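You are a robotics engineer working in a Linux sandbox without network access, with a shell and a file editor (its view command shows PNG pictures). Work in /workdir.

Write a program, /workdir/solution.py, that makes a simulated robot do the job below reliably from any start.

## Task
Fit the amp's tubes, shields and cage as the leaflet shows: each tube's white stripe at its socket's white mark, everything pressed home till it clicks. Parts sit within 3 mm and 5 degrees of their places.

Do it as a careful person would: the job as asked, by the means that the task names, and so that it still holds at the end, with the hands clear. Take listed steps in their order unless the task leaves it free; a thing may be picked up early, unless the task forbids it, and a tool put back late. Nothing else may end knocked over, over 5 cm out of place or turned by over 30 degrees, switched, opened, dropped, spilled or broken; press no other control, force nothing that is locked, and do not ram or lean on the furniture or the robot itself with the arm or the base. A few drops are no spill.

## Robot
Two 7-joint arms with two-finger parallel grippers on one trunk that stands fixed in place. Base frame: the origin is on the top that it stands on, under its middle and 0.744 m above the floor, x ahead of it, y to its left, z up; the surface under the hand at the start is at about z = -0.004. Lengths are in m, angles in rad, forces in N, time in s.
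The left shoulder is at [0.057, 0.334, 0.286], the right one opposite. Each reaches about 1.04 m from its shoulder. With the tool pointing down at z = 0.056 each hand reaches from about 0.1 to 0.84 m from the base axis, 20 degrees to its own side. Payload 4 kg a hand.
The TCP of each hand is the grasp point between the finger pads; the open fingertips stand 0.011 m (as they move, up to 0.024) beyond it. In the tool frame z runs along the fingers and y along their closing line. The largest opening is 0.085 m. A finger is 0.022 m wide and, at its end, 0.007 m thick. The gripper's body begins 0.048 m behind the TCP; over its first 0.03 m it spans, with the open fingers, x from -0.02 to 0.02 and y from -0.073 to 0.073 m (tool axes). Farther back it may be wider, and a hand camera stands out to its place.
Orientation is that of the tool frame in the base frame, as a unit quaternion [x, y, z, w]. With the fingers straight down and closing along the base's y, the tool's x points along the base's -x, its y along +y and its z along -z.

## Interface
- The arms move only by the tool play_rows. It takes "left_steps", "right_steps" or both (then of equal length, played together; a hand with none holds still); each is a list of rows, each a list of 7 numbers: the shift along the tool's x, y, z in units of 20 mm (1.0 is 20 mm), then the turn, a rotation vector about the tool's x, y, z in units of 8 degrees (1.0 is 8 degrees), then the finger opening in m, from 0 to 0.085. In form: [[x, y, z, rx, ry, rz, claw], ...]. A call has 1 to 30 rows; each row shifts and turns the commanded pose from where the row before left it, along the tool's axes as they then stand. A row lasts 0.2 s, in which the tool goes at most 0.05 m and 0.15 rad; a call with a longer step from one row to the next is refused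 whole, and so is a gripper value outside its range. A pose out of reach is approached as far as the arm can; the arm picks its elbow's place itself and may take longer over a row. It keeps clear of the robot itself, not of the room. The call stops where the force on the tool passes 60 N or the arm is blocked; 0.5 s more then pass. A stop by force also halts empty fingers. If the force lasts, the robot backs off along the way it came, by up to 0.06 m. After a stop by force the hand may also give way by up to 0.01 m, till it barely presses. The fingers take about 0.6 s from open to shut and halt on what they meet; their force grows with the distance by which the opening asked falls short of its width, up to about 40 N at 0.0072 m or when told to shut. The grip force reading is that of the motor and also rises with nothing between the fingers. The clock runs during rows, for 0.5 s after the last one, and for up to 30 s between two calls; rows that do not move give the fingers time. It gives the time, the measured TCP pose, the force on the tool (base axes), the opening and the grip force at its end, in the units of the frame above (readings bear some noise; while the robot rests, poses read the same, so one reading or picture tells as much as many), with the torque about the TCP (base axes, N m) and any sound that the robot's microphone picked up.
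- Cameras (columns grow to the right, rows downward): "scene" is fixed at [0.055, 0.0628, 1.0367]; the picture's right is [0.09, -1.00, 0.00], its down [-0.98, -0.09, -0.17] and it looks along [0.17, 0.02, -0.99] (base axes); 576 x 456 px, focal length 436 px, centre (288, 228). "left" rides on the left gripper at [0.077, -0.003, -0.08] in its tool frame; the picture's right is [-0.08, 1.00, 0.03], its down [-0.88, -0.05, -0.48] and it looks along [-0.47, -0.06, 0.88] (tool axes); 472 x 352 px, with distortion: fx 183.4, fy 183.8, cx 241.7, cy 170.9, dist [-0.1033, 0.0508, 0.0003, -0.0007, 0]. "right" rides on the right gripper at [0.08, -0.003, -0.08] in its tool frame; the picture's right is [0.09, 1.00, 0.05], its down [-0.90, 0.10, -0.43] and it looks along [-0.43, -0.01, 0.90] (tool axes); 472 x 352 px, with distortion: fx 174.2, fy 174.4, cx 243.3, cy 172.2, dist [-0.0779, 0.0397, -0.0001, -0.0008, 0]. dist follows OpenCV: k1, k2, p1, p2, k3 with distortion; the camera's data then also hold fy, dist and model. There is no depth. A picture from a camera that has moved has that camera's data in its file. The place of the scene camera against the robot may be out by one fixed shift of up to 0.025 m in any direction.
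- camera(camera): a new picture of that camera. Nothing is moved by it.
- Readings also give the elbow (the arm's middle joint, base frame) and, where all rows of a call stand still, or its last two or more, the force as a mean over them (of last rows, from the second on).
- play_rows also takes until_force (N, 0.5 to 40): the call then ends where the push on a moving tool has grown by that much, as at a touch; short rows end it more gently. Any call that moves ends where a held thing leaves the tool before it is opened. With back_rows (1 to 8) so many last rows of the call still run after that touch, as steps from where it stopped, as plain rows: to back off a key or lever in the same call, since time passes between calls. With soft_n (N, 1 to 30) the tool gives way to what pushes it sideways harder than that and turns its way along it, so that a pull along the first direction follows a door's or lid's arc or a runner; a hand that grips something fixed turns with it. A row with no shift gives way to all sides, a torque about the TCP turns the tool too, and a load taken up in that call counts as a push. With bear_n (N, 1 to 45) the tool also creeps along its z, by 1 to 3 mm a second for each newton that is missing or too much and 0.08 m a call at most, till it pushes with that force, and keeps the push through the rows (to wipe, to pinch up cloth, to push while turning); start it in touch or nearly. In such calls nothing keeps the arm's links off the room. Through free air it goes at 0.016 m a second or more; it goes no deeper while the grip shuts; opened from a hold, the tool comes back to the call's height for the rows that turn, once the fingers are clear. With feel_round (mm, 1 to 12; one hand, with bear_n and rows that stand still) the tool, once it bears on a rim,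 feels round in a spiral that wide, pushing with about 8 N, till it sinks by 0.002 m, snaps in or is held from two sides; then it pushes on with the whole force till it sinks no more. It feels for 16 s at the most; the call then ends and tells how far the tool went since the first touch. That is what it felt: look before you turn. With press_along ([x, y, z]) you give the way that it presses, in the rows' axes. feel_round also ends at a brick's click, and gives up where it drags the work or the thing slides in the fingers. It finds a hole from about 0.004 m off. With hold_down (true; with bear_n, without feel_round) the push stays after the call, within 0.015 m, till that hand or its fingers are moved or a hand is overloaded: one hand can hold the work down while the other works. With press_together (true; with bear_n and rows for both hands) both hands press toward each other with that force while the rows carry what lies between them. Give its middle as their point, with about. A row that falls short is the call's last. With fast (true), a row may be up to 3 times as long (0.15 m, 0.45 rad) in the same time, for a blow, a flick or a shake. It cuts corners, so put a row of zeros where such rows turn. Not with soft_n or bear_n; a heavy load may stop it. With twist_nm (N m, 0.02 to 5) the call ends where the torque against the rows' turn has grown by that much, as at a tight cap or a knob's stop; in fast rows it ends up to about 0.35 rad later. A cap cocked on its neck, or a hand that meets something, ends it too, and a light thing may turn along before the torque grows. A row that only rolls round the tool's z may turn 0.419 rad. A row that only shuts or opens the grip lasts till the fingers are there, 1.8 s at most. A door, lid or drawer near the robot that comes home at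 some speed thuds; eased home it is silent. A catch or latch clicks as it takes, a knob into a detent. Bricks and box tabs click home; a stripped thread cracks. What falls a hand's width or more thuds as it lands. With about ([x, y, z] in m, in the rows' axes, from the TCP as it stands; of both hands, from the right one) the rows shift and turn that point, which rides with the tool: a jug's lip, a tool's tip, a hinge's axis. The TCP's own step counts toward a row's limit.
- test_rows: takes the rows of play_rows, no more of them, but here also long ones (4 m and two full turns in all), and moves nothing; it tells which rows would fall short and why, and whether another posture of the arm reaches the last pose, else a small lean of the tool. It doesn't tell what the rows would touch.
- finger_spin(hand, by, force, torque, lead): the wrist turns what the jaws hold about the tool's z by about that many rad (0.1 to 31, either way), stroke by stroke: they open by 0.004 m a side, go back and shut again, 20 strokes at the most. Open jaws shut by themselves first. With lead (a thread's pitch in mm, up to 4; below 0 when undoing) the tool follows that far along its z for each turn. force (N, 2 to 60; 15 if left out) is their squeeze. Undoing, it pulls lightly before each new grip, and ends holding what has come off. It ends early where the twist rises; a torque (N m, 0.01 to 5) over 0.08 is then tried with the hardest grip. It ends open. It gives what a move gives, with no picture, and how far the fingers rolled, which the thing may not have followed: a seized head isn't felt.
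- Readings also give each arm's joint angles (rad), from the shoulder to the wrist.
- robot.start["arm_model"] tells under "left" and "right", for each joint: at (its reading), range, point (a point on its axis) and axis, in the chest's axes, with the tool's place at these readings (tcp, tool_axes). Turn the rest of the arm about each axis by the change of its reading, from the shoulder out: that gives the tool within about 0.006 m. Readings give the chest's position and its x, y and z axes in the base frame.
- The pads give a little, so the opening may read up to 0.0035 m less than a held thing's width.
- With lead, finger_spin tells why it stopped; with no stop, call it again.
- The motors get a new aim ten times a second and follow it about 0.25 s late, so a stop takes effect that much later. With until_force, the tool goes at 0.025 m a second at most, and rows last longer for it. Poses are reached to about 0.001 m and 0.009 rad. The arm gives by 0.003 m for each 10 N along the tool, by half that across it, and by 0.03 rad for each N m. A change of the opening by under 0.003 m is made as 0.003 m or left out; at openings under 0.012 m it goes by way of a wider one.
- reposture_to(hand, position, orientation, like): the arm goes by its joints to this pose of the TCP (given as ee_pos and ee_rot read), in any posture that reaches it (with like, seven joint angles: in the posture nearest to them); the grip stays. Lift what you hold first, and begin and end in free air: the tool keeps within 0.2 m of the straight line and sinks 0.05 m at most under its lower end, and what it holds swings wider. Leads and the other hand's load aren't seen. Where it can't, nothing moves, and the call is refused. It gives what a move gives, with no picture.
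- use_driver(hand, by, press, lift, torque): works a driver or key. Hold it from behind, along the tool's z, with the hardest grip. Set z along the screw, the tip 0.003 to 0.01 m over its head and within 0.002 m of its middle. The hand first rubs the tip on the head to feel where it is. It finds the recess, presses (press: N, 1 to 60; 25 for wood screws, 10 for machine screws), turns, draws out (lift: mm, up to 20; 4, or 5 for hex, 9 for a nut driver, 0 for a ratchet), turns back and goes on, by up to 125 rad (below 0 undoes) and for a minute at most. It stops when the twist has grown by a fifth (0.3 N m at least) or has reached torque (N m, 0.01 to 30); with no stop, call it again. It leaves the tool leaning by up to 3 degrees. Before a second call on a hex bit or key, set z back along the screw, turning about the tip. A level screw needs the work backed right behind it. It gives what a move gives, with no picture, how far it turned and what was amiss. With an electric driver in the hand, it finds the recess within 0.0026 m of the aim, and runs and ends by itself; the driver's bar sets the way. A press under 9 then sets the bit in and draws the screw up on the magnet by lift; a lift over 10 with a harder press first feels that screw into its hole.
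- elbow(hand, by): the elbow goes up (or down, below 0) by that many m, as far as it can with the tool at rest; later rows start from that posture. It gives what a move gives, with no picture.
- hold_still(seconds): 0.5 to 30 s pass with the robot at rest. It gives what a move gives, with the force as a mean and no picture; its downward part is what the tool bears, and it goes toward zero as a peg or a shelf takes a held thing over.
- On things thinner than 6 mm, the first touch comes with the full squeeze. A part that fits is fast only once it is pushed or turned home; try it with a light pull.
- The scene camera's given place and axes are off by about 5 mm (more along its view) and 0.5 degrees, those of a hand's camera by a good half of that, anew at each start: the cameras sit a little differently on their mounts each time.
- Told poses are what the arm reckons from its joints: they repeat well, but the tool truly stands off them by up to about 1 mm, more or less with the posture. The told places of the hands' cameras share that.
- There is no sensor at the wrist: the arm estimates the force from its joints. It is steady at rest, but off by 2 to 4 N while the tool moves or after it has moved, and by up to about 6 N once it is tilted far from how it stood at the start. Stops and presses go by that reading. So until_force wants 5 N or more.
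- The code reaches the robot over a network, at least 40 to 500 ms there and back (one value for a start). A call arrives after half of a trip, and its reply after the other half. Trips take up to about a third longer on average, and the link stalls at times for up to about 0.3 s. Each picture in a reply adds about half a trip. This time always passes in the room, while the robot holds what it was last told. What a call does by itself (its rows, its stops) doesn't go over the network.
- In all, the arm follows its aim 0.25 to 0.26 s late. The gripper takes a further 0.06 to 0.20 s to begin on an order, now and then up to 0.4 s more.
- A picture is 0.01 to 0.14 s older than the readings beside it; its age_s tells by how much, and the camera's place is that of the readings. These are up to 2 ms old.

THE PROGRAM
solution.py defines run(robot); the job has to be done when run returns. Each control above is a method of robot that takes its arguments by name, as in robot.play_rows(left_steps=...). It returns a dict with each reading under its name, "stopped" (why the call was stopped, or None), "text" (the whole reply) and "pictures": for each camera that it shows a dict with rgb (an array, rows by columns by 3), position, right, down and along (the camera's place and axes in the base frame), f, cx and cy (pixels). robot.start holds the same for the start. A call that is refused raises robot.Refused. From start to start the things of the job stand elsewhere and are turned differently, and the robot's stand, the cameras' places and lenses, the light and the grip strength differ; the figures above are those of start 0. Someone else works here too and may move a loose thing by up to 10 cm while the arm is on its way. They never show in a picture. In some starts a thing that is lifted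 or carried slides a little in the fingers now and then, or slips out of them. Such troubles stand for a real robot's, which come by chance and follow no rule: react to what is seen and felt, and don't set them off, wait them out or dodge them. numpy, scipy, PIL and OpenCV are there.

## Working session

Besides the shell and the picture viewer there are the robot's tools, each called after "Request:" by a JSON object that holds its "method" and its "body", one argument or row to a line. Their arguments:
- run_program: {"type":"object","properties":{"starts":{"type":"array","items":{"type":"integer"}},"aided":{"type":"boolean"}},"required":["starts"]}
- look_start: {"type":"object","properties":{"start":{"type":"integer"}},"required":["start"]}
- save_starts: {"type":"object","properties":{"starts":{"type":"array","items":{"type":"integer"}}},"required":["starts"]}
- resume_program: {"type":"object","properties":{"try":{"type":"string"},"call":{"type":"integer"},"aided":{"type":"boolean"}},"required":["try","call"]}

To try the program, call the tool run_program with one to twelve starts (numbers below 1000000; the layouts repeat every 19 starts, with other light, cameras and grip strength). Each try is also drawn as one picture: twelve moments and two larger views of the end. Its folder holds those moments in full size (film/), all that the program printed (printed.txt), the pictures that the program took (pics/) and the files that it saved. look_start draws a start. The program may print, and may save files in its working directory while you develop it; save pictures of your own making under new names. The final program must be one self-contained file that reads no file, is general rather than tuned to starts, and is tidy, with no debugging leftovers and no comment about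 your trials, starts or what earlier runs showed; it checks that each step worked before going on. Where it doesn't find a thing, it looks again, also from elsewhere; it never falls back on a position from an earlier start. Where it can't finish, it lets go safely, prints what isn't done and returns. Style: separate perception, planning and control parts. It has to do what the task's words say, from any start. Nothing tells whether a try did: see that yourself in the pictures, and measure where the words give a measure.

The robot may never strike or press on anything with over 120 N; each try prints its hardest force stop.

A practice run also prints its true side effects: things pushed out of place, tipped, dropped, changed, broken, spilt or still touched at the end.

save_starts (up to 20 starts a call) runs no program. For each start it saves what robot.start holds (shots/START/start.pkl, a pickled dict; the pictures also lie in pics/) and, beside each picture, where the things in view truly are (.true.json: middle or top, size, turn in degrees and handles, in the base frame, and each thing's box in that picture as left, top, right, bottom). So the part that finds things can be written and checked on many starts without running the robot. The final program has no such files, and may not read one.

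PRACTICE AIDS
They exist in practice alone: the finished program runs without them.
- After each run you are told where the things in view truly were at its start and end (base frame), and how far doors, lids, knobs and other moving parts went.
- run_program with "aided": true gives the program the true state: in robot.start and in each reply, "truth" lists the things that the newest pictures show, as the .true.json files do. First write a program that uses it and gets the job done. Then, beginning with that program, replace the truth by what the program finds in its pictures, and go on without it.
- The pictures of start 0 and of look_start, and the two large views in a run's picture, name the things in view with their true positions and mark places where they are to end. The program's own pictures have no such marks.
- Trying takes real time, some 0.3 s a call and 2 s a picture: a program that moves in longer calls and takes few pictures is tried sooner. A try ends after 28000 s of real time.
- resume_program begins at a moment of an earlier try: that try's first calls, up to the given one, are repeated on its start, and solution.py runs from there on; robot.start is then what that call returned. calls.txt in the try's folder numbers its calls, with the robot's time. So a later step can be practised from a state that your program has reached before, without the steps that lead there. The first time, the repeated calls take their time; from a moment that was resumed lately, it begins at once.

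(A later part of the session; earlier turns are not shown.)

Request:
{"method": "run_program", "body": {
  "starts": [0,7,8],
  "aided": true
}}

```text
start 0: the program ran to its end; ended at 658 s after 258 calls; force stops 0; side effects: none; picture: runs/017_start0/film.png
truly, at the start (base frame, m): preamp tube middle [0.184, 0.22, 0.01], turned -36.0 degrees; preamp tube middle [0.474, 0.296, 0.01], turned 171.0 degrees; power tube middle [0.377, 0.22, 0.011], turned -109.0 degrees; rectifier tube middle [0.305, 0.272, 0.052], turned 63.0 degrees; tube shield middle [0.223, -0.033, 0.014], turned 39.0 degrees; tube shield middle [0.166, -0.234, 0.014], turned -9.0 degrees; tube cage middle [0.417, -0.272, 0.021], turned 110.0 degrees; black tone knob middle [0.437, 0.385, 0.004], turned -61.0 degrees; amp chassis middle [0.394, 0.014, 0.057], turned -90.0 degrees; tube holder middle [0.332, 0.278, 0.007], turned -78.0 degrees; gold volume knob middle [0.343, 0.424, 0.004], turned -95.0 degrees; leaflet middle [0.619, 0.025, 0.126], turned -90.0 degrees; black tone knob middle [0.288, 0.412, 0.004], turned -110.0 degrees; soapbar pickup middle [0.376, 0.541, 0.011], turned 41.0 degrees; soapbar pickup middle [0.307, 0.501, 0.011], turned 13.0 degrees
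truly, at the end (base frame, m): preamp tube middle [0.368, 0.116, 0.09], turned -87.0 degrees; preamp tube middle [0.474, 0.296, 0.01], turned 171.0 degrees; power tube middle [0.377, 0.22, 0.011], turned -109.0 degrees; rectifier tube middle [0.305, 0.272, 0.052], turned 63.0 degrees; tube shield middle [0.223, -0.033, 0.014], turned 39.0 degrees; tube shield middle [0.166, -0.234, 0.014], turned -9.0 degrees; tube cage middle [0.417, -0.272, 0.021], turned 110.0 degrees; gold volume knob middle [0.343, 0.424, 0.004], turned -95.0 degrees; black tone knob middle [0.437, 0.385, 0.004], turned -61.0 degrees; black tone knob middle [0.288, 0.412, 0.004], turned -110.0 degrees; soapbar pickup middle [0.307, 0.501, 0.011], turned 13.0 degrees; soapbar pickup middle [0.376, 0.541, 0.011], turned 41.0 degrees; tube holder middle [0.332, 0.278, 0.007], turned -78.0 degrees; gold volume knob middle [0.194, 0.417, 0.004], turned -122.0 degrees; soapbar pickup middle [0.176, 0.515, 0.011], turned -21.0 degrees; patch plug middle [0.254, -0.618, 0.003], turned -84.0 degrees
Setback: the left hand did not get its grip (stopped in row 10 (left hand): the force on the tool changed by as much as was asked; the commanded pose now lies on the row's line, as far along as the tool got)
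Setback: the left hand did not get its grip (stopped in row 10 (left hand): the force on the tool changed by as much as was asked; the commanded pose now lies on the row's line, as far along as the tool got)
Setback: the left hand did not get its grip (stopped in row 10 (left hand): the force on the tool changed by as much as was asked; the commanded pose now lies on the row's line, as far along as the tool got)
Setback: the left hand did not get its grip (stopped in row 10 (left hand): the force on the tool changed by as much as was asked; the commanded pose now lies on the row's line, as far along as the tool got)
left: ['preamp tube', 'power tube', 'rectifier', 'shield', 'shield', 'cage']

start 7: the program ran to its end; ended at 610 s after 265 calls; force stops 0; side effects: amp preamp b is still touched; picture: runs/017_start7/film.png
truly, at the start (base frame, m): preamp tube middle [0.232, 0.269, 0.006], turned -106.0 degrees; preamp tube middle [0.466, 0.296, 0.006], turned -100.0 degrees; power tube middle [0.307, 0.197, 0.048], turned -11.0 degrees; rectifier tube middle [0.365, 0.304, 0.007], turned 104.0 degrees; tube shield middle [0.144, -0.082, 0.01], turned 34.0 degrees; tube shield middle [0.109, -0.218, 0.01], turned 175.0 degrees; tube cage middle [0.335, -0.296, 0.018], turned 42.0 degrees; black tone knob middle [0.475, 0.359, -0.001], turned -130.0 degrees; gold volume knob middle [0.364, 0.356, -0.001], turned -93.0 degrees; soapbar pickup middle [0.447, 0.422, 0.004], turned -44.0 degrees; tube holder middle [0.277, 0.201, 0.002], turned -97.0 degrees; black tone knob middle [0.288, 0.339, -0.001], turned -122.0 degrees; soapbar pickup middle [0.34, 0.434, 0.004], turned -5.0 degrees; amp chassis middle [0.349, -0.024, 0.057], turned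 -93.0 degrees; leaflet middle [0.6, -0.039, 0.13], turned -93.0 degrees; gold volume knob middle [0.259, 0.389, -0.001], turned -139.0 degrees
truly, at the end (base frame, m): preamp tube middle [0.328, 0.089, 0.093], turned -97.0 degrees; preamp tube middle [0.38, -0.401, 0.323], turned 171.0 degrees; power tube middle [0.307, 0.197, 0.048], turned -11.0 degrees; rectifier tube middle [0.365, 0.304, 0.007], turned 105.0 degrees; tube shield middle [0.144, -0.082, 0.01], turned 34.0 degrees; tube shield middle [0.109, -0.218, 0.01], turned 175.0 degrees; tube cage middle [0.335, -0.296, 0.018], turned 42.0 degrees; soapbar pickup middle [0.34, 0.434, 0.004], turned -5.0 degrees; soapbar pickup middle [0.447, 0.422, 0.004], turned -44.0 degrees; gold volume knob middle [0.364, 0.356, -0.001], turned -93.0 degrees; black tone knob middle [0.475, 0.359, -0.001], turned -130.0 degrees; black tone knob middle [0.288, 0.339, -0.001], turned -122.0 degrees; gold volume knob middle [0.259, 0.389, -0.001], turned -139.0 degrees; soapbar pickup middle [0.24, 0.449, 0.004], turned -54.0 degrees; tube holder middle [0.277, 0.201, 0.002], turned -97.0 degrees
REFUSED it found no way there; nothing moved [ 0.017  0.855 -0.625  1.487 -0.534  1.82  -0.201] [-0.2612  1.1525  0.0113  2.4307 -1.2277  1.5894 -1.1216]
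REFUSED it found no way there; nothing moved [ 0.017  0.855 -0.625  1.487 -0.534  1.82  -0.201] [-0.1221  1.0037 -0.3068  1.9589 -0.8808  1.7047 -0.6613]
Setback: no clear route for the left arm
Setback: no clear route for the left arm
Setback: no clear route for the left arm
Setback: no clear route for the left arm
left: ['preamp tube', 'power tube', 'rectifier', 'shield', 'shield', 'cage']

start 8: the program ran to its end; ended at 1596 s after 798 calls; force stops 0; side effects: none; picture: runs/017_start8/film.png
truly, at the start (base frame, m): preamp tube middle [0.189, 0.246, 0.011], turned 155.0 degrees; preamp tube middle [0.48, 0.268, 0.011], turned -49.0 degrees; power tube middle [0.304, 0.248, 0.05], turned -11.0 degrees; rectifier tube middle [0.36, 0.249, 0.053], turned 55.0 degrees; tube shield middle [0.183, -0.176, 0.015], turned -117.0 degrees; tube shield middle [0.207, -0.265, 0.015], turned -161.0 degrees; tube cage middle [0.44, -0.325, 0.023], turned 175.0 degrees; leaflet middle [0.602, 0.021, 0.132], turned -88.0 degrees; tube holder middle [0.332, 0.249, 0.008], turned -88.0 degrees; amp chassis middle [0.361, 0.02, 0.058], turned -101.0 degrees; gold volume knob middle [0.332, 0.36, 0.006], turned -77.0 degrees; black tone knob middle [0.446, 0.387, 0.006], turned -45.0 degrees; black tone knob middle [0.257, 0.351, 0.006], turned -105.0 degrees; soapbar pickup middle [0.318, 0.462, 0.012], turned 13.0 degrees; soapbar pickup middle [0.411, 0.509, 0.012], turned -19.0 degrees
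truly, at the end (base frame, m): power tube middle [0.33, -0.006, 0.099], turned -103.0 degrees; rectifier tube middle [0.319, -0.061, 0.102], turned -104.0 degrees; tube shield middle [0.345, 0.067, 0.093], turned 91.0 degrees; tube shield middle [0.357, 0.125, 0.093], turned -117.0 degrees; tube cage middle [0.324, -0.033, 0.106], turned 79.0 degrees; soapbar pickup middle [0.318, 0.462, 0.012], turned 13.0 degrees; gold volume knob middle [0.332, 0.36, 0.006], turned -77.0 degrees; black tone knob middle [0.446, 0.387, 0.006], turned -45.0 degrees; soapbar pickup middle [0.411, 0.509, 0.012], turned -19.0 degrees; black tone knob middle [0.257, 0.351, 0.006], turned -105.0 degrees; tube holder middle [0.333, 0.249, 0.008], turned -88.0 degrees; soapbar pickup middle [0.205, 0.482, 0.012], turned 45.0 degrees; gold volume knob middle [0.165, 0.409, 0.006], turned -142.0 degrees
Setback: the preamp tube is not seen well in the hand
Setback: the preamp tube did not click home
REFUSED it found no way there; nothing moved [-0.407  0.948 -0.326  2.197 -0.457  1.48   0.122] [-0.258   1.3783  0.0026  2.4193 -1.2312  1.4911 -0.6516]
REFUSED it found no way there; nothing moved [-0.407  0.948 -0.326  2.197 -0.457  1.48   0.122] [-0.3325  1.1632 -0.1617  2.3081 -0.8441  1.4856 -0.2648]
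REFUSED it found no way there; nothing moved [-1.237  0.684 -1.986  2.14   0.117  1.175  0.37 ] [-0.9927  1.8047 -0.8402  2.3818 -0.773   0.541  -1.8513]
REFUSED it found no way there; nothing moved [-1.11   1.218 -1.382  2.26  -0.365  0.873 -0.688] [-0.9927  1.8047 -0.8402  2.3818 -0.773   0.541  -1.8513]
REFUSED it found no way there; nothing moved [-1.11   1.218 -1.382  2.26  -0.365  0.873 -0.688] [-1.0513  1.5114 -1.1111  2.3209 -0.569   0.707  -1.2696]
Setback: the shield did not click home
REFUSED it found no way there; nothing moved [-0.168  0.459 -1.499  2.246 -1.372 -0.124 -0.389] [-0.1825  0.3776 -1.5733  2.0732 -0.563   0.5446 -1.4201]
left: []
```

```bash
cd /workdir; cut -c1-330 runs/017_start8/log.txt | sed 's/stopped=stopped in row \([0-9]*\)[^=]*got/stop\1/'
```

```text
1 c45 t116 cpu6 r66 amp  support=0.789
2 c45 t116 cpu6 r66 checkpoint  
3 c107 t252 cpu23 r168 survey  found=((rectifier 0.46 [0.3603 0.25   0.0527]) (power tube 0.23 [0.3048 0.2483 0.0494]) (cage 0.47 [ 0.4398 -0.3245  0.0231]) (preamp tube 0.46 [0.4797 0.2682 0.0116]) (preamp tube 0.42 [0.1886 0.246  0.0116]) (shield 0.43 [ 0.2074 -0.2639  0.0156]) (shield 0.41 [ 0.1829 -0.1749  0.0156]))
4 c121 t298 cpu25 r195 examine preamp tube score=0.5534 ends=None TRUTH [([0.189, 0.246, 0.011], 155.0, 92), ([0.48, 0.268, 0.011], -49.0, 92)]
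5 c121 t298 cpu26 r196 grasp preamp tube cost=0.258
6 c124 t305 cpu26 r200 confirm preamp tube score=0.5055 shift=[ 0.0005 -0.0005  0.    ] TRUTH [([0.189, 0.246, 0.011], 155.0, 92), ([0.48, 0.268, 0.011], -49.0, 92)]
7 c128 t312 cpu26 r204 shut  hand=left width=0.0272 expected=0.02651
8 c141 t346 cpu26 r235 offer preamp tube hand=left score=0.653 shift=[-0.0007  0.0002  0.0007] at=[0.2099 0.0801 0.1483] axis=[ 0.417  -0.8919  0.1752] TRUTH [([0.189, 0.246, 0.011], 155.0, 92), ([0.21, 0.079, 0.147], 68.0, 82)]
9 c143 t349 cpu26 r237 offer preamp tube hand=left score=0.6123 shift=[ 0.  0. -0.] at=[0.2099 0.0801 0.1483] axis=[ 0.417  -0.8919  0.1752] TRUTH [([0.189, 0.246, 0.011], 155.0, 92), ([0.21, 0.079, 0.147], 68.0, 82)]
10 c148 t358 cpu26 r244 shut  hand=right width=0.0255 expected=0.02464
11 c168 t391 cpu27 r273 inspect preamp tube hand=right score=0.5039 foot=[-0.0009 -0.0002  0.0644] axis=[ 0.0168  0.0092 -0.9998] stripe=None ev=(0.0007382035 -0.05885172) st=None at=[ 0.21   -0.08    0.1609] TRUTH [([0.189, 0.246, 0.011], 155.0, 92), ([0.211, -0.08, 0.131], 132.0, 1)]
12 c169 t397 cpu27 r276 setback  text=the preamp tube is not seen well in the hand
13 c171 t399 cpu27 r278 checkpoint  
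14 c187 t427 cpu28 r303 inspect preamp tube hand=right score=0.5587 foot=[-0.0019 -0.      0.0669] axis=[ 0.0587 -0.0029 -0.9983] stripe=4.557 ev=(0.896434 -0.11858666) st=((260.4 261.5) [0.8108 0.9232]) at=[ 0.21   -0.08    0.1609] TRUTH [([0.189, 0.246, 0.011], 155.0, 92), ([0.209, -0.08, 0.127], -106.0, 0)]
15 c192 t438 cpu28 r312 hover preamp tube hand=right expect=[0.3558 0.1244 0.1504] TRUTH [([0.189, 0.246, 0.011], 155.0, 92), ([0.355, 0.124, 0.15], -101.0, 4)]
16 c195 t445 cpu28 r316 lower  spot=[0. 0. 0.] height=0.001599 stop14 force=[-0.3 -1.9  1. ] sounds=() off=[-0.0006  0.0005  0.0016]
17 c196 t446 cpu28 r317 press  depth=0.002 height=0.001499 force=[-1.8 -2.2  4.7] stopped=None sounds=()
18 c197 t446 cpu28 r318 press  depth=0.004 height=0.001299 force=[-2.5 -2.7  7.4] stopped=None sounds=()
19 c198 t447 cpu28 r319 press  depth=0.006 height=0.001099 force=[-3.2 -2.4 11.1] stopped=None sounds=()
20 c199 t448 cpu28 r320 press  depth=0.008 height=0.001099 force=[-3.5 -3.1 12.5] stopped=None sounds=()
21 c200 t449 cpu28 r321 press  depth=0.01 height=0.0009988 force=[-4.  -3.8 16.2] stopped=None sounds=()
22 c201 t450 cpu28 r322 press  depth=0.012 height=0.0007988 force=[-5.  -5.  19.7] stopped=None sounds=()
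23 c202 t451 cpu28 r323 press  depth=0.014 height=0.0005988 force=[-5.2 -5.8 23.1] stopped=None sounds=()
24 c203 t452 cpu28 r324 event  call=play_rows heard=snap stopped=None L=(0.38 0.4003 0.36) R=(0.3553 0.1249 0.1244)
25 c203 t452 cpu28 r324 press  depth=0.016 height=-1.222e-06 force=[-4.5 -4.5 25.3] stopped=None sounds=(snap)
26 c211 t470 cpu28 r334 verify preamp tube score=0.4569 shift=[-0.0008  0.0003 -0.0013] stripe=-1.167 seat=[0.3558 0.1248 0.0909] TRUTH [([0.189, 0.246, 0.011], 155.0, 92), ([0.356, 0.124, 0.091], -102.0, 0), ([0.361, 0.02, 0.058], -101.0, 0)]
27 c211 t470 cpu28 r334 checkpoint  
28 c223 t510 cpu29 r355 examine preamp tube score=0.4449 ends=None TRUTH [([0.189, 0.246, 0.011], 155.0, 92), ([0.356, 0.124, 0.091], -102.0, 0)]
29 c223 t510 cpu30 r356 grasp preamp tube cost=1.436
30 c229 t533 cpu30 r367 confirm preamp tube score=0.4675 shift=[-0.0005  0.0008  0.    ] TRUTH [([0.189, 0.246, 0.011], 155.0, 92)]
31 c233 t540 cpu30 r371 shut  hand=right width=0.0275 expected=0.02651
32 c244 t560 cpu31 r388 offer preamp tube hand=right score=0.5603 shift=[ 0.0008 -0.0003 -0.0002] at=[0.2102 0.     0.1485] axis=[0.4145 0.8932 0.1741] TRUTH [([0.21, -0.001, 0.148], -167.0, 82)]
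33 c248 t569 cpu31 r396 offer preamp tube hand=right score=0.5185 shift=[ 0.0005 -0.0001 -0.0008] at=[0.2102 0.     0.1485] axis=[0.4145 0.8932 0.1741] TRUTH [([0.21, -0.001, 0.148], -167.0, 82)]
34 c253 t577 cpu31 r402 shut  hand=left width=0.0258 expected=0.02464
35 c275 t611 cpu31 r435 inspect preamp tube hand=left score=0.3335 foot=[-0.0003 -0.0017  0.0614] axis=[ 0.0629  0.0283 -0.9976] stripe=4.485 ev=(0.20180574 0.11309159) st=((256.5 257) [0.563  0.9972]) at=[0.21   0.08   0.1612] TRUTH [([0.21, 0.08, 0.128], -149.0, 1), ([0.356, 0.124, 0.091], -102.0, 0)]
36 c279 t620 cpu32 r442 hover preamp tube hand=left expect=[0.3451 0.0674 0.1513] TRUTH [([0.346, 0.068, 0.147], -98.0, 3), ([0.356, 0.124, 0.091], -102.0, 0)]
37 c282 t625 cpu32 r446 lower  spot=[0. 0. 0.] height=0.01482 stop11 force=[-0.6 -1.   2.7] sounds=() off=[ 0.0003 -0.0005  0.0148]
38 c285 t629 cpu32 r449 lower  spot=[0.0016 0.     0.    ] height=0.01462 stop4 force=[-0.7 -0.1  2.4] sounds=() off=[-0.0002 -0.0002  0.0146]
39 c288 t632 cpu32 r452 lower  spot=[0.0008 0.0014 0.    ] height=0.01482 stop4 force=[-1.3 -0.5  2.4] sounds=() off=[ 0.0002 -0.      0.0148]
40 c291 t635 cpu32 r454 lower  spot=[-0.0008  0.0014  0.    ] height=0.01492 stop4 force=[-0.2 -0.4  2.3] sounds=() off=[-0.0001  0.0005  0.0149]
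41 c294 t639 cpu32 r457 lower  spot=[-0.0016  0.      0.    ] height=0.01482 stop4 force=[-0.9 -0.5  2.1] sounds=() off=[ 0.0002 -0.0007  0.0148]
42 c297 t642 cpu32 r460 lower  spot=[-0.0008 -0.0014  0.    ] height=0.01472 stop4 force=[ 0.2 -1.6  1.1] sounds=() off=[-0.0007  0.0004  0.0147]
43 c300 t646 cpu32 r464 lower  spot=[ 0.0008 -0.0014  0.    ] height=0.005918 stop6 force=[-1.2  0.6  3. ] sounds=() off=[-0.0005 -0.0004  0.0059]
44 c303 t649 cpu32 r467 lower  spot=[0.003 0.    0.   ] height=0.006018 stop3 force=[-1.7 -1.   3.4] sounds=() off=[-0.0023 -0.0016  0.006 ]
45 c306 t652 cpu32 r470 lower  spot=[0.0026 0.0015 0.    ] height=0.006018 stop3 force=[-1.2 -0.9  3.2] sounds=() off=[-0.002  -0.0029  0.006 ]
46 c309 t656 cpu32 r474 lower  spot=[0.0015 0.0026 0.    ] height=0.006018 stop3 force=[ 0.  -1.7  4.3] sounds=() off=[-0.001  -0.0032  0.006 ]
47 c312 t659 cpu32 r477 lower  spot=[0.    0.003 0.   ] height=0.005918 stop4 force=[ 0.  -1.7  3.3] sounds=() off=[ 0.     -0.0033  0.0059]
48 c315 t662 cpu32 r480 lower  spot=[-0.0015  0.0026  0.    ] height=0.005918 stop4 force=[-1.  -1.2  3.8] sounds=() off=[ 0.0013 -0.0029  0.0059]
49 c318 t666 cpu32 r484 lower  spot=[-0.0026  0.0015  0.    ] height=0.005918 stop4 force=[ 0.7 -2.6  2.4] sounds=() off=[ 0.0022 -0.0019  0.0059]
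50 c321 t669 cpu32 r487 lower  spot=[-0.003  0.     0.   ] height=0.005718 stop3 force=[-0.8  0.4  4.2] sounds=() off=[ 0.001  -0.0001  0.0057]
51 c324 t672 cpu32 r490 lower  spot=[-0.0026 -0.0015  0.    ] height=0.005618 stop4 force=[-0.4  0.3  2.7] sounds=() off=[0.0006 0.0005 0.0056]
52 c327 t676 cpu32 r494 lower  spot=[-0.0015 -0.0026  0.    ] height=0.005718 stop3 force=[0.6 2.5 3.3] sounds=() off=[-0.0004  0.0012  0.0057]
53 c330 t679 cpu32 r497 lower  spot=[-0.    -0.003  0.   ] height=0.005718 stop4 force=[-1.3  0.7  3.4] sounds=() off=[-0.0013  0.0013  0.0057]
54 c333 t682 cpu32 r500 lower  spot=[ 0.0015 -0.0026  0.    ] height=0.006018 stop3 force=[-1.9  2.2  3.6] sounds=() off=[-0.0022  0.0015  0.006 ]
55 c336 t685 cpu32 r504 lower  spot=[ 0.0026 -0.0015  0.    ] height=0.005918 stop3 force=[-1.7  1.   3.7] sounds=() off=[-0.002  -0.0001  0.0059]
56 c338 t688 cpu32 r507 setback  text=the preamp tube did not click home
57 c340 t690 cpu32 r509 checkpoint  
58 c357 t712 cpu32 r531 inspect preamp tube hand=left score=0.6658 foot=[-0.0013 -0.0005  0.0661] axis=[ 0.0247  0.0098 -0.9996] stripe=3.283 ev=(0.6997896 -0.008562446) st=((186.9 188.5) [0.7344 0.9547]) at=[0.21   0.08   0.1597] TRUTH [([0.21, 0.08, 0.127], 103.0, 1), ([0.357, 0.125, 0.091], -102.0, 0)]
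59 c361 t731 cpu33 r547 hover preamp tube hand=left expect=[0.3442 0.0665 0.1504] TRUTH [([0.344, 0.067, 0.151], -106.0, 0), ([0.357, 0.125, 0.091], -102.0, 0)]
60 c364 t737 cpu33 r552 lower  spot=[0. 0. 0.] height=0.0005395 stop14 force=[1.4 0.3 3.5] sounds=() off=[0.0003 0.0003 0.0005]
61 c365 t738 cpu33 r553 press  depth=0.002 height=0.0004395 force=[1.3 0.9 7.4] stopped=None sounds=()
62 c366 t739 cpu33 r554 press  depth=0.004 height=0.0004395 force=[-0.2  1.9 12. ] stopped=None sounds=()
63 c367 t740 cpu33 r555 press  depth=0.006 height=0.0003395 force=[ 0.1  2.7 16.2] stopped=None sounds=()
64 c368 t741 cpu33 r556 press  depth=0.008 height=0.0004395 force=[-0.8  3.5 20.7] stopped=None sounds=()
65 c369 t742 cpu33 r557 event  call=play_rows heard=snap stopped=None L=(0.3455 0.0673 0.123) R=(0.3798 -0.4001 0.36)
66 c369 t742 cpu33 r557 press  depth=0.01 height=-0.0005605 force=[-1.2  4.9 23.2] stopped=None sounds=(snap)
67 c377 t755 cpu33 r566 verify preamp tube score=0.3661 shift=[-0.001   0.0004  0.0027] stripe=-4.177 seat=[0.3443 0.0671 0.0909] TRUTH [([0.345, 0.067, 0.091], -105.0, 0), ([0.357, 0.125, 0.091], -102.0, 0), ([0.362, 0.021, 0.058], -102.0, 0)]
68 c377 t755 cpu33 r566 checkpoint  
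69 c389 t794 cpu33 r586 examine power tube score=0.2328 ends=None TRUTH [([0.305, 0.248, 0.05], -11.0, 0)]
70 c389 t794 cpu33 r587 grasp power tube cost=0.1494
71 c393 t805 cpu33 r592 confirm power tube score=0.2011 shift=[ 0.0002 -0.0002  0.    ] TRUTH [([0.305, 0.248, 0.05], -11.0, 0)]
72 c397 t812 cpu33 r596 shut  hand=left width=0.0275 expected=0.02707
73 c414 t838 cpu34 r620 inspect power tube hand=left score=0.5495 foot=[-0.001  -0.      0.0853] axis=[-0.0002  0.0001 -1.    ] stripe=4.496 ev=(0.33768305 -0.099663496) st=((256.6 257.7) [0.6061 0.9914]) at=[0.21   0.08   0.1778] TRUTH [([0.211, 0.079, 0.135], -4.0, 1)]
74 c418 t858 cpu34 r635 hover power tube hand=left expect=[ 0.3293 -0.0063  0.1593] TRUTH [([0.329, -0.006, 0.16], -103.0, 0)]
75 c421 t865 cpu34 r640 lower  spot=[0. 0. 0.] height=0.0002349 stop14 force=[ 0.4 -0.3  3.9] sounds=() off=[-0.0003 -0.0002  0.0002]
76 c422 t866 cpu34 r641 press  depth=0.002 height=0.0001349 force=[0.3 0.2 7.6] stopped=None sounds=()
77 c423 t866 cpu34 r642 press  depth=0.004 height=0.0001349 force=[-0.1  0.8 12. ] stopped=None sounds=()
78 c424 t867 cpu34 r643 press  depth=0.006 height=3.489e-05 force=[-0.6  0.3 16.1] stopped=None sounds=()
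79 c425 t868 cpu34 r644 press  depth=0.008 height=0.0003349 force=[-1.2  2.  18.4] stopped=None sounds=()
80 c426 t869 cpu34 r645 event  call=play_rows heard=snap stopped=None L=(0.3302 -0.0057 0.1418) R=(0.38 -0.4001 0.3598)
81 c426 t869 cpu34 r645 press  depth=0.01 height=-0.0009651 force=[-2.1  2.9 22.6] stopped=None sounds=(snap)
82 c434 t892 cpu34 r656 verify power tube score=0.3466 shift=[ 0.001  -0.0006 -0.0019] stripe=-3.921 seat=[ 0.3296 -0.0062  0.0993] TRUTH [([0.33, -0.006, 0.099], -103.0, 0), ([0.362, 0.021, 0.058], -102.0, 0)]
83 c434 t892 cpu34 r656 checkpoint  
84 c447 t930 cpu35 r675 examine rectifier score=0.4595 ends=None TRUTH [([0.361, 0.25, 0.053], 55.0, 0)]
85 c447 t930 cpu35 r675 grasp rectifier cost=0.1292
86 c450 t938 cpu35 r679 confirm rectifier score=0.2888 shift=[-0.     -0.0006  0.    ] TRUTH [([0.361, 0.25, 0.053], 55.0, 0)]
87 c454 t945 cpu35 r682 shut  hand=left width=0.0289 expected=0.02819
88 c473 t969 cpu35 r706 inspect rectifier hand=left score=0.4737 foot=[ 0.0002 -0.      0.0874] axis=[-0.0035  0.0026 -1.    ] stripe=5.585 ev=(1.2062365 -0.09640181) st=((320.4 319.7) [0.8344 0.8927]) at=[0.21   0.08   0.1843] TRUTH [([0.21, 0.08, 0.142], 73.0, 0)]
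89 c477 t985 cpu35 r717 hover rectifier hand=left expect=[ 0.319  -0.0609  0.1628] TRUTH [([0.319, -0.061, 0.163], -104.0, 0)]
90 c480 t991 cpu35 r722 lower  spot=[0. 0. 0.] height=0.00111 stop14 force=[ 0.3 -0.3  3.2] sounds=() off=[-0.0001  0.0001  0.0011]
91 c481 t992 cpu35 r723 press  depth=0.002 height=0.00101 force=[-0.1  0.3  6.8] stopped=None sounds=()
92 c482 t993 cpu35 r724 press  depth=0.004 height=0.00101 force=[-0.2  0.9 10.7] stopped=None sounds=()
93 c483 t994 cpu35 r725 press  depth=0.006 height=0.0009098 force=[-0.2  1.9 14.5] stopped=None sounds=()
94 c484 t995 cpu35 r726 press  depth=0.008 height=0.0009098 force=[-0.6  2.7 18.5] stopped=None sounds=()
95 c485 t996 cpu35 r727 press  depth=0.01 height=0.0009098 force=[-0.8  3.3 20.3] stopped=None sounds=()
96 c486 t997 cpu35 r728 press  depth=0.012 height=0.0008098 force=[-1.1  4.2 24.2] stopped=None sounds=()
97 c487 t998 cpu35 r729 press  depth=0.014 height=0.00101 force=[-1.1  4.7 27.9] stopped=None sounds=()
98 c488 t999 cpu35 r730 press  depth=0.016 height=0.0009098 force=[-1.4  4.1 31.2] stopped=None sounds=()
99 c489 t1000 cpu35 r732 event  call=play_rows heard=snap stopped=None L=(0.3188 -0.0608 0.1448) R=(0.38 -0.4 0.3602)
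100 c489 t1000 cpu35 r732 press  depth=0.018 height=-9.017e-05 force=[-0.7  6.9 35. ] stopped=None sounds=(snap)
101 c498 t1019 cpu35 r743 verify rectifier score=0.4558 shift=[-0.0006  0.0003  0.002 ] stripe=-3.422 seat=[ 0.3187 -0.0611  0.1025] TRUTH [([0.319, -0.061, 0.102], -104.0, 0), ([0.362, 0.021, 0.058], -102.0, 0)]
102 c498 t1019 cpu35 r743 checkpoint  
103 c507 t1054 cpu36 r760 examine shield score=0.4622 ends=(-0.5132436 0) TRUTH [([0.183, -0.176, 0.015], -117.0, 90), ([0.207, -0.265, 0.015], -161.0, 90)]
104 c507 t1054 cpu37 r760 grasp shield cost=0.4014
105 c510 t1060 cpu37 r764 confirm shield score=0.4239 shift=[0.0001 0.0004 0.    ] TRUTH [([0.183, -0.176, 0.015], -117.0, 90), ([0.207, -0.265, 0.015], -161.0, 90)]
106 c514 t1068 cpu37 r767 shut  hand=right width=0.0333 expected=0.03454
107 c529 t1100 cpu37 r795 offer shield hand=right score=0.5839 shift=[-0.0001  0.0005 -0.0007] at=[ 0.2101 -0.0004  0.1483] axis=[0.4149 0.8927 0.1762] TRUTH [([0.183, -0.176, 0.015], -117.0, 90), ([0.211, 0.0, 0.149], -116.0, 82)]
108 c533 t1108 cpu37 r802 offer shield hand=right score=0.5673 shift=[ 0. -0. -0.] at=[ 0.2101 -0.0004  0.1483] axis=[0.4149 0.8927 0.1762] TRUTH [([0.183, -0.176, 0.015], -117.0, 90), ([0.211, 0.0, 0.149], -116.0, 82)]
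109 c538 t1117 cpu37 r809 shut  hand=left width=0.0347 expected=0.03454
110 c561 t1152 cpu38 r841 inspect shield hand=left score=0.5805 foot=[-0.0009  0.0004  0.0655] axis=[ 0.0022 -0.0013 -1.    ] stripe=3.142 ev=(1.327097 0.0) st=((177.4 175.9) [0.8349 0.8924]) at=[0.21   0.     0.1654] TRUTH [([0.183, -0.176, 0.015], -117.0, 90), ([0.21, -0.001, 0.134], -151.0, 0)]
111 c566 t1163 cpu38 r851 hover shield hand=left expect=[0.3557 0.1253 0.1884] TRUTH [([0.183, -0.176, 0.015], -117.0, 90), ([0.356, 0.125, 0.188], -108.0, 0)]
112 c569 t1172 cpu38 r858 lower  spot=[0. 0. 0.] height=0.003134 stop27 force=[ 1.2 -0.2  3.2] sounds=() off=[0.0002 0.0002 0.0031]
113 c570 t1172 cpu38 r859 press  depth=0.002 height=0.003134 force=[0.9 1.3 8.3] stopped=None sounds=()
114 c571 t1173 cpu39 r861 press  depth=0.004 height=0.003034 force=[ 1.4  1.7 11.9] stopped=None sounds=()
115 c572 t1174 cpu39 r862 press  depth=0.006 height=0.002934 force=[ 0.5  2.1 16.8] stopped=None sounds=()
116 c573 t1175 cpu39 r863 press  depth=0.008 height=0.002934 force=[ 0.1  2.7 21.2] stopped=None sounds=()
117 c574 t1176 cpu39 r864 press  depth=0.01 height=0.002734 force=[-0.6  3.5 25.8] stopped=None sounds=()
118 c575 t1177 cpu39 r865 press  depth=0.012 height=0.002634 force=[-0.9  4.2 30.3] stopped=None sounds=()
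119 c576 t1178 cpu39 r866 press  depth=0.014 height=0.001734 force=[-0.3  3.6 29.6] stopped=None sounds=()
120 c577 t1179 cpu39 r868 press  depth=0.016 height=-0.0002658 force=[ 0.3  3.3 30. ] stopped=None sounds=()
121 c578 t1180 cpu39 r869 press  depth=0.018 height=-0.002566 force=[ 0.5  4.5 30.5] stopped=None sounds=()
122 c579 t1181 cpu39 r870 press  depth=0.02 height=-0.004866 force=[ 0.2  3.4 29.5] stopped=None sounds=()
123 c580 t1182 cpu39 r871 press  depth=0.022 height=-0.006766 force=[-0.2  4.7 29.5] stopped=None sounds=()
124 c581 t1183 cpu39 r872 event  call=play_rows heard=snap stopped=None L=(0.3558 0.1249 0.1132) R=(0.3799 -0.3999 0.3599)
125 c581 t1183 cpu39 r872 press  depth=0.024 height=-0.008466 force=[-1.4  7.6 31.2] stopped=None sounds=(snap)
126 c589 t1197 cpu39 r882 verify shield score=0.4483 shift=[ 0.0007  0.0002 -0.0012] stripe=None seat=[0.3558 0.1248 0.0921] TRUTH [([0.183, -0.176, 0.015], -117.0, 90), ([0.357, 0.125, 0.093], -117.0, 0), ([0.362, 0.021, 0.058], -102.0, 0)]
127 c589 t1197 cpu39 r882 checkpoint  
128 c599 t1228 cpu39 r902 examine shield score=0.3603 ends=(-0.68908525 0) TRUTH [([0.183, -0.176, 0.015], -117.0, 90), ([0.357, 0.125, 0.093], -117.0, 0)]
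129 c599 t1228 cpu40 r902 grasp shield cost=0.3512
130 c603 t1239 cpu40 r908 confirm shield score=0.3286 shift=[-0.0007 -0.0005  0.    ] TRUTH [([0.183, -0.176, 0.015], -117.0, 90), ([0.357, 0.125, 0.093], -117.0, 0)]
131 c607 t1246 cpu40 r912 shut  hand=right width=0.0326 expected=0.03454
132 c621 t1282 cpu41 r945 offer shield hand=right score=0.5153 shift=[-0.0025  0.0002  0.0005] at=[0.2102 0.0002 0.2083] axis=[0.4151 0.8929 0.1741] TRUTH [([0.212, 0.003, 0.209], -116.0, 81), ([0.357, 0.125, 0.093], -117.0, 0)]
133 c623 t1286 cpu41 r949 offer shield hand=right score=0.5173 shift=[ 0.0012 -0.0009 -0.0003] at=[0.2102 0.0002 0.2083] axis=[0.4151 0.8929 0.1741] TRUTH [([0.212, 0.003, 0.209], -116.0, 81), ([0.357, 0.125, 0.093], -117.0, 0)]
134 c628 t1295 cpu41 r955 shut  hand=left width=0.0347 expected=0.03454
135 c649 t1332 cpu42 r989 inspect shield hand=left score=0.5435 foot=[-0.0011 -0.0001  0.0653] axis=[ 0.0166  0.001  -0.9999] stripe=3.142 ev=(1.327097 0.0) st=((177.4 175.9) [0.8349 0.8924]) at=[0.21   0.     0.1658] TRUTH [([0.21, -0.001, 0.136], -55.0, 1), ([0.357, 0.125, 0.093], -117.0, 0)]
136 c654 t1343 cpu42 r996 hover shield hand=left expect=[0.3452 0.0675 0.1886] TRUTH [([0.345, 0.067, 0.188], -47.0, 0), ([0.357, 0.125, 0.093], -117.0, 0)]
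137 c657 t1351 cpu42 r1002 lower  spot=[0. 0. 0.] height=0.00256 stop27 force=[-0.7  0.3  2.8] sounds=() off=[0.0008 0.0012 0.0026]
138 c658 t1352 cpu42 r1003 press  depth=0.002 height=0.00236 force=[0.  1.7 7. ] stopped=None sounds=()
139 c659 t1353 cpu42 r1004 press  depth=0.004 height=0.00236 force=[-0.6  2.9 11.8] stopped=None sounds=()
140 c660 t1354 cpu42 r1005 press  depth=0.006 height=0.00226 force=[-1.8  2.3 16.4] stopped=None sounds=()
141 c661 t1355 cpu42 r1006 press  depth=0.008 height=0.00226 force=[-2.6  2.7 21.5] stopped=None sounds=()
142 c662 t1356 cpu42 r1007 press  depth=0.01 height=0.00216 force=[-3.8  3.1 26.4] stopped=None sounds=()
143 c663 t1357 cpu42 r1008 press  depth=0.012 height=0.00196 force=[-4.6  3.4 31.2] stopped=None sounds=()
144 c664 t1358 cpu42 r1009 press  depth=0.014 height=0.0005602 force=[-4.5  3.3 30.3] stopped=None sounds=()
145 c665 t1359 cpu42 r1010 press  depth=0.016 height=-0.00194 force=[-4.2  3.  30.7] stopped=None sounds=()
146 c666 t1360 cpu42 r1011 press  depth=0.018 height=-0.00344 force=[-3.2  3.6 30.9] stopped=None sounds=()
147 c667 t1361 cpu42 r1012 press  depth=0.02 height=-0.00574 force=[-4.2  4.7 30.6] stopped=None sounds=()
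148 c668 t1362 cpu42 r1014 press  depth=0.022 height=-0.00804 force=[-4.   4.6 29.2] stopped=None sounds=()
149 c669 t1362 cpu42 r1015 press  depth=0.024 height=-0.01034 force=[-4.3  3.  30.5] stopped=None sounds=()
150 c671 t1366 cpu42 r1019 setback  text=the shield did not click home
151 c673 t1368 cpu42 r1021 checkpoint  
152 c690 t1394 cpu43 r1046 inspect shield hand=left score=0.5755 foot=[-0.0018 -0.0002  0.053 ] axis=[ 0.0326  0.0003 -0.9995] stripe=3.142 ev=(1.327097 0.0) st=((177.4 175.9) [0.8349 0.8924]) at=[0.21   0.     0.1637] TRUTH [([0.211, 0.0, 0.144], 53.0, 2), ([0.357, 0.125, 0.093], -117.0, 0)]
153 c695 t1404 cpu43 r1055 hover shield hand=left expect=[0.345  0.0676 0.1883] TRUTH [([0.345, 0.068, 0.186], 91.0, 1), ([0.357, 0.125, 0.093], -117.0, 0)]
154 c698 t1412 cpu43 r1063 lower  spot=[0. 0. 0.] height=0.003955 stop27 force=[ 0.7 -0.5  3. ] sounds=() off=[0.0002 0.0001 0.004 ]
155 c699 t1413 cpu43 r1064 press  depth=0.002 height=0.003855 force=[0.1 0.4 6.6] stopped=None sounds=()
156 c700 t1414 cpu43 r1065 press  depth=0.004 height=0.003855 force=[ 1.2  0.8 11. ] stopped=None sounds=()
157 c701 t1415 cpu43 r1066 press  depth=0.006 height=0.003755 force=[-0.4  2.1 15.9] stopped=None sounds=()
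158 c702 t1416 cpu43 r1067 press  depth=0.008 height=0.003755 force=[ 0.1  2.8 20.2] stopped=None sounds=()
159 c703 t1417 cpu43 r1068 press  depth=0.01 height=0.003655 force=[-0.4  3.5 24.8] stopped=None sounds=()
160 c704 t1418 cpu43 r1070 press  depth=0.012 height=0.003555 force=[-0.9  4.5 29.6] stopped=None sounds=()
161 c705 t1419 cpu43 r1071 event  call=play_rows heard=snap stopped=None L=(0.345 0.0667 0.1109) R=(0.38 -0.4001 0.3602)
162 c705 t1419 cpu43 r1071 press  depth=0.014 height=0.001655 force=[ 0.5  2.1 27.4] stopped=None sounds=(snap)
163 c713 t1433 cpu43 r1080 verify shield score=0.4074 shift=[ 0.0005  0.0001 -0.0013] stripe=None seat=[0.3443 0.0671 0.0921] TRUTH [([0.345, 0.067, 0.093], 91.0, 0), ([0.357, 0.125, 0.093], -117.0, 0), ([0.362, 0.021, 0.058], -102.0, 0)]
164 c713 t1433 cpu43 r1080 checkpoint  
165 c722 t1462 cpu44 r1096 examine cage score=0.3758 ends=(0.08262674 -2.311052) TRUTH [([0.44, -0.325, 0.023], 175.0, 90)]
166 c722 t1462 cpu44 r1096 grasp cage cost=0.3582
167 c725 t1469 cpu44 r1099 confirm cage score=0.5871 shift=[ 0.0013 -0.      0.    ] TRUTH [([0.44, -0.325, 0.023], 175.0, 90)]
168 c729 t1476 cpu44 r1102 shut  hand=right width=0.002 expected=0.003
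169 c739 t1494 cpu44 r1116 offer cage hand=right score=0.6038 shift=[0.0012 0.0002 0.0005] at=[ 0.2095 -0.1599  0.2084] axis=[-0.0035  0.7643  0.6449] TRUTH [([0.209, -0.16, 0.206], -152.0, 51)]
170 c742 t1500 cpu44 r1121 offer cage hand=right score=0.5312 shift=[ 0.0001 -0.0002  0.0004] at=[ 0.2095 -0.1599  0.2084] axis=[-0.0035  0.7643  0.6449] TRUTH [([0.209, -0.16, 0.206], -152.0, 51)]
171 c747 t1509 cpu44 r1127 shut  hand=left width=0.0496 expected=0.04947
172 c770 t1546 cpu45 r1164 inspect cage hand=left score=0.5166 foot=[-0.0002 -0.0005  0.0924] axis=[-0.002   0.0063 -1.    ] stripe=3.142 ev=(1.327097 0.0) st=((177.4 175.9) [0.8349 0.8924]) at=[0.21   0.08   0.1905] TRUTH [([0.209, 0.08, 0.147], -64.0, 1)]
173 c774 t1558 cpu45 r1176 hover cage hand=left expect=[ 0.3238 -0.0332  0.2253] TRUTH [([0.323, -0.034, 0.225], 79.0, 0)]
174 c778 t1569 cpu45 r1184 lower  spot=[0. 0. 0.] height=0.002644 stop4 force=[0.1 0.3 2.8] sounds=() off=[-0.0003  0.0004  0.0026]
175 c779 t1570 cpu45 r1185 press  depth=0.002 height=0.002544 force=[0.1 1.  6.6] stopped=None sounds=()
176 c780 t1571 cpu45 r1186 press  depth=0.004 height=0.002444 force=[-0.1  1.8 10.6] stopped=None sounds=()
177 c781 t1572 cpu45 r1187 press  depth=0.006 height=0.002044 force=[-0.3  2.6 14.7] stopped=None sounds=()
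178 c782 t1573 cpu45 r1188 press  depth=0.008 height=0.001944 force=[ 0.7  2.9 16.2] stopped=None sounds=()
179 c783 t1574 cpu45 r1189 event  call=play_rows heard=snap stopped=None L=(0.3243 -0.0337 0.1496) R=(0.3796 -0.3996 0.36)
180 c783 t1574 cpu45 r1189 press  depth=0.01 height=0.001044 force=[-0.4  5.4 20.4] stopped=None sounds=(snap)
181 c791 t1591 cpu45 r1199 verify cage score=0.6 shift=[ 0.0008 -0.0006 -0.0002] stripe=None seat=[ 0.3242 -0.0336  0.1057] TRUTH [([0.324, -0.033, 0.106], 79.0, 0), ([0.362, 0.021, 0.058], -102.0, 0)]
```

View /workdir/runs/017_start8/film.png

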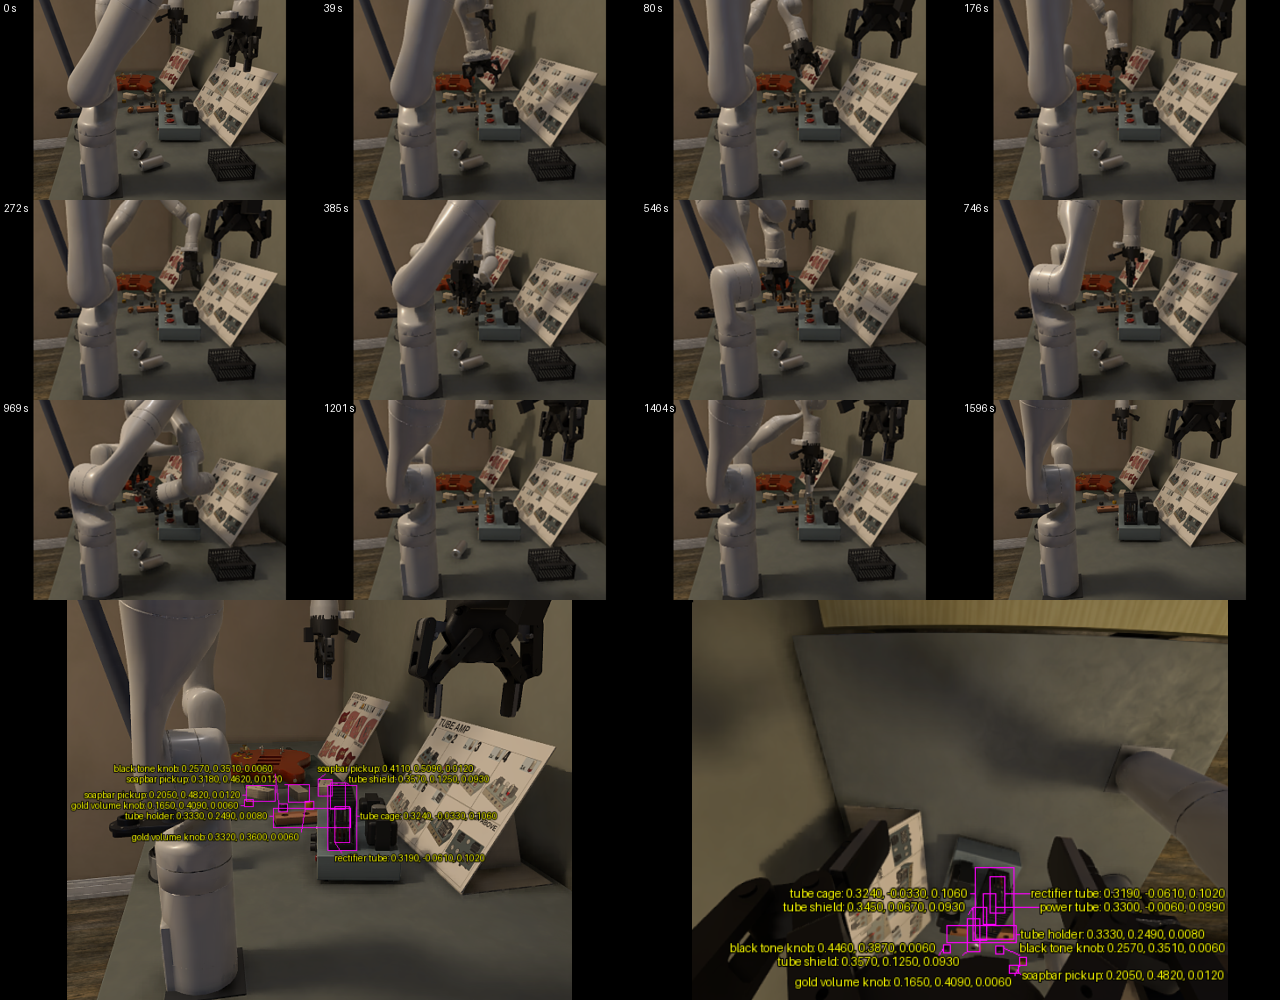

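```bash
cd /workdir && cat > dev/lg.sh <<'E'
#!/bin/bash
# lg.sh run [grep pattern] [width]
grep -E "${2:-.}" /workdir/runs/$1/log.txt | sed -E 's/stopped=stopped in row ([0-9]*)[^=]*got/stop\1/; s/ cpu[0-9]+ r[0-9]+//; s/stopped=None //; s/sounds=\(\) ?//; s/ +/ /g' | cut -c1-${3:-200}
E
chmod +x dev/lg.sh; dev/lg.sh 017_start0 'exam|grasp|conf|insp|hover|lower|verif|snap|offer' 260; echo; dev/lg.sh 017_start7 'exam|grasp|conf|insp|hover|lower|verif|snap|offer' 260
```

```text
4 c115 t324 examine preamp tube score=0.4097 ends=None TRUTH [([0.184, 0.22, 0.01], -36.0, 92), ([0.474, 0.296, 0.01], 171.0, 92)]
5 c115 t324 grasp preamp tube cost=1.418
6 c120 t336 confirm preamp tube score=0.6328 shift=[-0.0006 -0.0008 0. ] TRUTH [([0.184, 0.22, 0.01], -36.0, 92), ([0.474, 0.296, 0.01], 171.0, 92)]
8 c133 t368 offer preamp tube hand=right score=0.4204 shift=[-0.0001 0.0006 0.0002] at=[ 0.2098 -0.08 0.1464] axis=[0.4113 0.8958 0.1685] TRUTH [([0.211, -0.079, 0.146], -157.0, 80), ([0.474, 0.296, 0.01], 171.0, 92)]
9 c136 t374 offer preamp tube hand=right score=0.4112 shift=[-0.0003 0.0006 0.0006] at=[ 0.2098 -0.08 0.1464] axis=[0.4113 0.8958 0.1685] TRUTH [([0.211, -0.079, 0.146], -157.0, 80), ([0.474, 0.296, 0.01], 171.0, 92)]
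11 c162 t425 inspect preamp tube hand=left score=0.582 foot=[ 0.0013 -0.0001 0.0633] axis=[ 0.0236 0.002 -0.9997] stripe=4.498 ev=(0.7173359 -0.0076025724) st=((259.3 257) [0.7635 0.9455]) at=[0.21 0.08 0.1598] TRUTH [([0.211, 0.082, 0.131], -28.0, 1), ([0.474
12 c167 t439 hover preamp tube hand=left expect=[0.3678 0.1161 0.1504] TRUTH [([0.367, 0.116, 0.151], -87.0, 0), ([0.474, 0.296, 0.01], 171.0, 92)]
13 c170 t445 lower spot=[0. 0. 0.] height=0.0008217 stop14 force=[-0.1 0.8 0. ] off=[0.0004 0. 0.0008]
16 c173 t448 event call=play_rows heard=snap L=(0.366 0.1153 0.1193) R=(0.3798 -0.3996 0.3604)
17 c173 t448 press depth=0.006 height=-0.0002783 force=[-0.4 1.1 10.4] sounds=(snap)
18 c182 t473 verify preamp tube score=0.3795 shift=[-0.0003 -0.0001 -0.0009] stripe=2.336 seat=[0.3679 0.1158 0.0901] TRUTH [([0.368, 0.116, 0.09], -87.0, 0), ([0.474, 0.296, 0.01], 171.0, 92), ([0.394, 0.014, 0.057], -90.0, 0)]
20 c193 t503 examine preamp tube score=0.3857 ends=None TRUTH [([0.368, 0.116, 0.09], -87.0, 0), ([0.474, 0.296, 0.01], 171.0, 92)]
21 c193 t503 grasp preamp tube cost=1.335
22 c196 t511 confirm preamp tube score=0.5128 shift=[ 0.0013 -0.0003 0. ] TRUTH [([0.368, 0.116, 0.09], -87.0, 0), ([0.474, 0.296, 0.01], 171.0, 92)]
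25 c211 t548 examine preamp tube score=0.3738 ends=None TRUTH [([0.368, 0.116, 0.09], -87.0, 0), ([0.474, 0.296, 0.01], 171.0, 92)]
26 c211 t548 grasp preamp tube cost=1.393
27 c214 t556 confirm preamp tube score=0.4557 shift=[-0.0001 -0.0003 0. ] TRUTH [([0.368, 0.116, 0.09], -87.0, 0), ([0.474, 0.296, 0.01], 171.0, 92)]
30 c229 t592 examine preamp tube score=0.3848 ends=None TRUTH [([0.368, 0.116, 0.09], -87.0, 0), ([0.474, 0.296, 0.01], 171.0, 92)]
31 c229 t592 grasp preamp tube cost=1.489
32 c232 t600 confirm preamp tube score=0.5067 shift=[-0.0003 -0. 0. ] TRUTH [([0.368, 0.116, 0.09], -87.0, 0), ([0.474, 0.296, 0.01], 171.0, 92)]
35 c247 t636 examine preamp tube score=0.4115 ends=None TRUTH [([0.368, 0.116, 0.09], -87.0, 0), ([0.474, 0.296, 0.01], 171.0, 92)]
36 c247 t636 grasp preamp tube cost=1.433
37 c250 t645 confirm preamp tube score=0.5396 shift=[-0.0002 -0.0003 0. ] TRUTH [([0.368, 0.116, 0.09], -87.0, 0), ([0.474, 0.296, 0.01], 171.0, 92)]

4 c130 t336 examine preamp tube score=0.3886 ends=None TRUTH [([0.232, 0.269, 0.006], -106.0, 92), ([0.466, 0.296, 0.006], -100.0, 92)]
5 c130 t336 grasp preamp tube cost=0.5576
6 c134 t345 confirm preamp tube score=0.5215 shift=[-0.0007 -0.0002 0. ] TRUTH [([0.232, 0.269, 0.006], -106.0, 92), ([0.466, 0.296, 0.006], -100.0, 92)]
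8 c151 t380 offer preamp tube hand=left score=0.4479 shift=[0.0006 0.0001 0.0007] at=[ 0.2102 -0.0004 0.201 ] axis=[ 0.4151 -0.8929 0.1741] TRUTH [([0.21, -0.001, 0.2], 61.0, 83), ([0.466, 0.296, 0.006], -100.0, 92)]
9 c153 t383 offer preamp tube hand=left score=0.4808 shift=[-0.0001 0.0001 -0.0002] at=[ 0.2102 -0.0004 0.201 ] axis=[ 0.4151 -0.8929 0.1741] TRUTH [([0.21, -0.001, 0.2], 61.0, 83), ([0.466, 0.296, 0.006], -100.0, 92)]
11 c181 t427 inspect preamp tube hand=right score=0.3129 foot=[-0. -0.0002 0.0697] axis=[ 0.0112 0.0014 -0.9999] stripe=4.62 ev=(0.41136828 0.016596615) st=((264.3 264.7) [0.5206 1. ]) at=[ 0.21 -0.14 0.1599] TRUTH [([0.21, -0.141, 0.123], 126.0, 1), ([0.466, 
12 c187 t449 hover preamp tube hand=right expect=[0.3272 0.0896 0.153 ] TRUTH [([0.326, 0.089, 0.149], -97.0, 1), ([0.466, 0.296, 0.006], -100.0, 92)]
13 c190 t455 lower spot=[0. 0. 0.] height=0.005779 stop14 force=[ 0.3 -3.1 1.4] off=[0.0004 0.0001 0.0058]
14 c193 t458 event call=play_rows heard=snap stop4 L=(0.3801 0.3998 0.3598) R=(0.3278 0.0894 0.1304)
15 c193 t458 lower spot=[0.0016 0. 0. ] height=0.004579 stop4 force=[ 0.4 -1.9 -1.3] sounds=(snap) off=[-0.0006 -0.0004 0.0046]
16 c201 t476 verify preamp tube score=0.2454 shift=[ 0.0008 0.0002 -0.0026] stripe=-2.792 seat=[0.3276 0.0899 0.0931] TRUTH [([0.328, 0.089, 0.093], -97.0, 0), ([0.466, 0.296, 0.006], -100.0, 92), ([0.349, -0.024, 0.057], -93.0, 0)]
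18 c214 t506 examine preamp tube score=0.4252 ends=None TRUTH [([0.328, 0.089, 0.093], -97.0, 0), ([0.466, 0.296, 0.006], -100.0, 92)]
19 c214 t506 grasp preamp tube cost=0.2219
20 c218 t516 confirm preamp tube score=0.4086 shift=[ 0.0001 -0.0001 0. ] TRUTH [([0.328, 0.089, 0.093], -97.0, 0), ([0.466, 0.296, 0.006], -100.0, 92)]
22 c234 t551 offer preamp tube hand=left score=0.4902 shift=[-0.0011 0.0004 0.0009] at=[ 0.2101 -0.0001 0.1402] axis=[ 0.4147 -0.8932 0.1735] TRUTH [([0.328, 0.089, 0.093], -97.0, 0), ([0.211, -0.001, 0.139], 67.0, 81)]
23 c236 t554 offer preamp tube hand=left score=0.5191 shift=[-0.0004 0.0001 -0.0001] at=[ 0.2101 -0.0001 0.1402] axis=[ 0.4147 -0.8932 0.1735] TRUTH [([0.328, 0.089, 0.093], -97.0, 0), ([0.211, -0.002, 0.139], 67.0, 81)]
```

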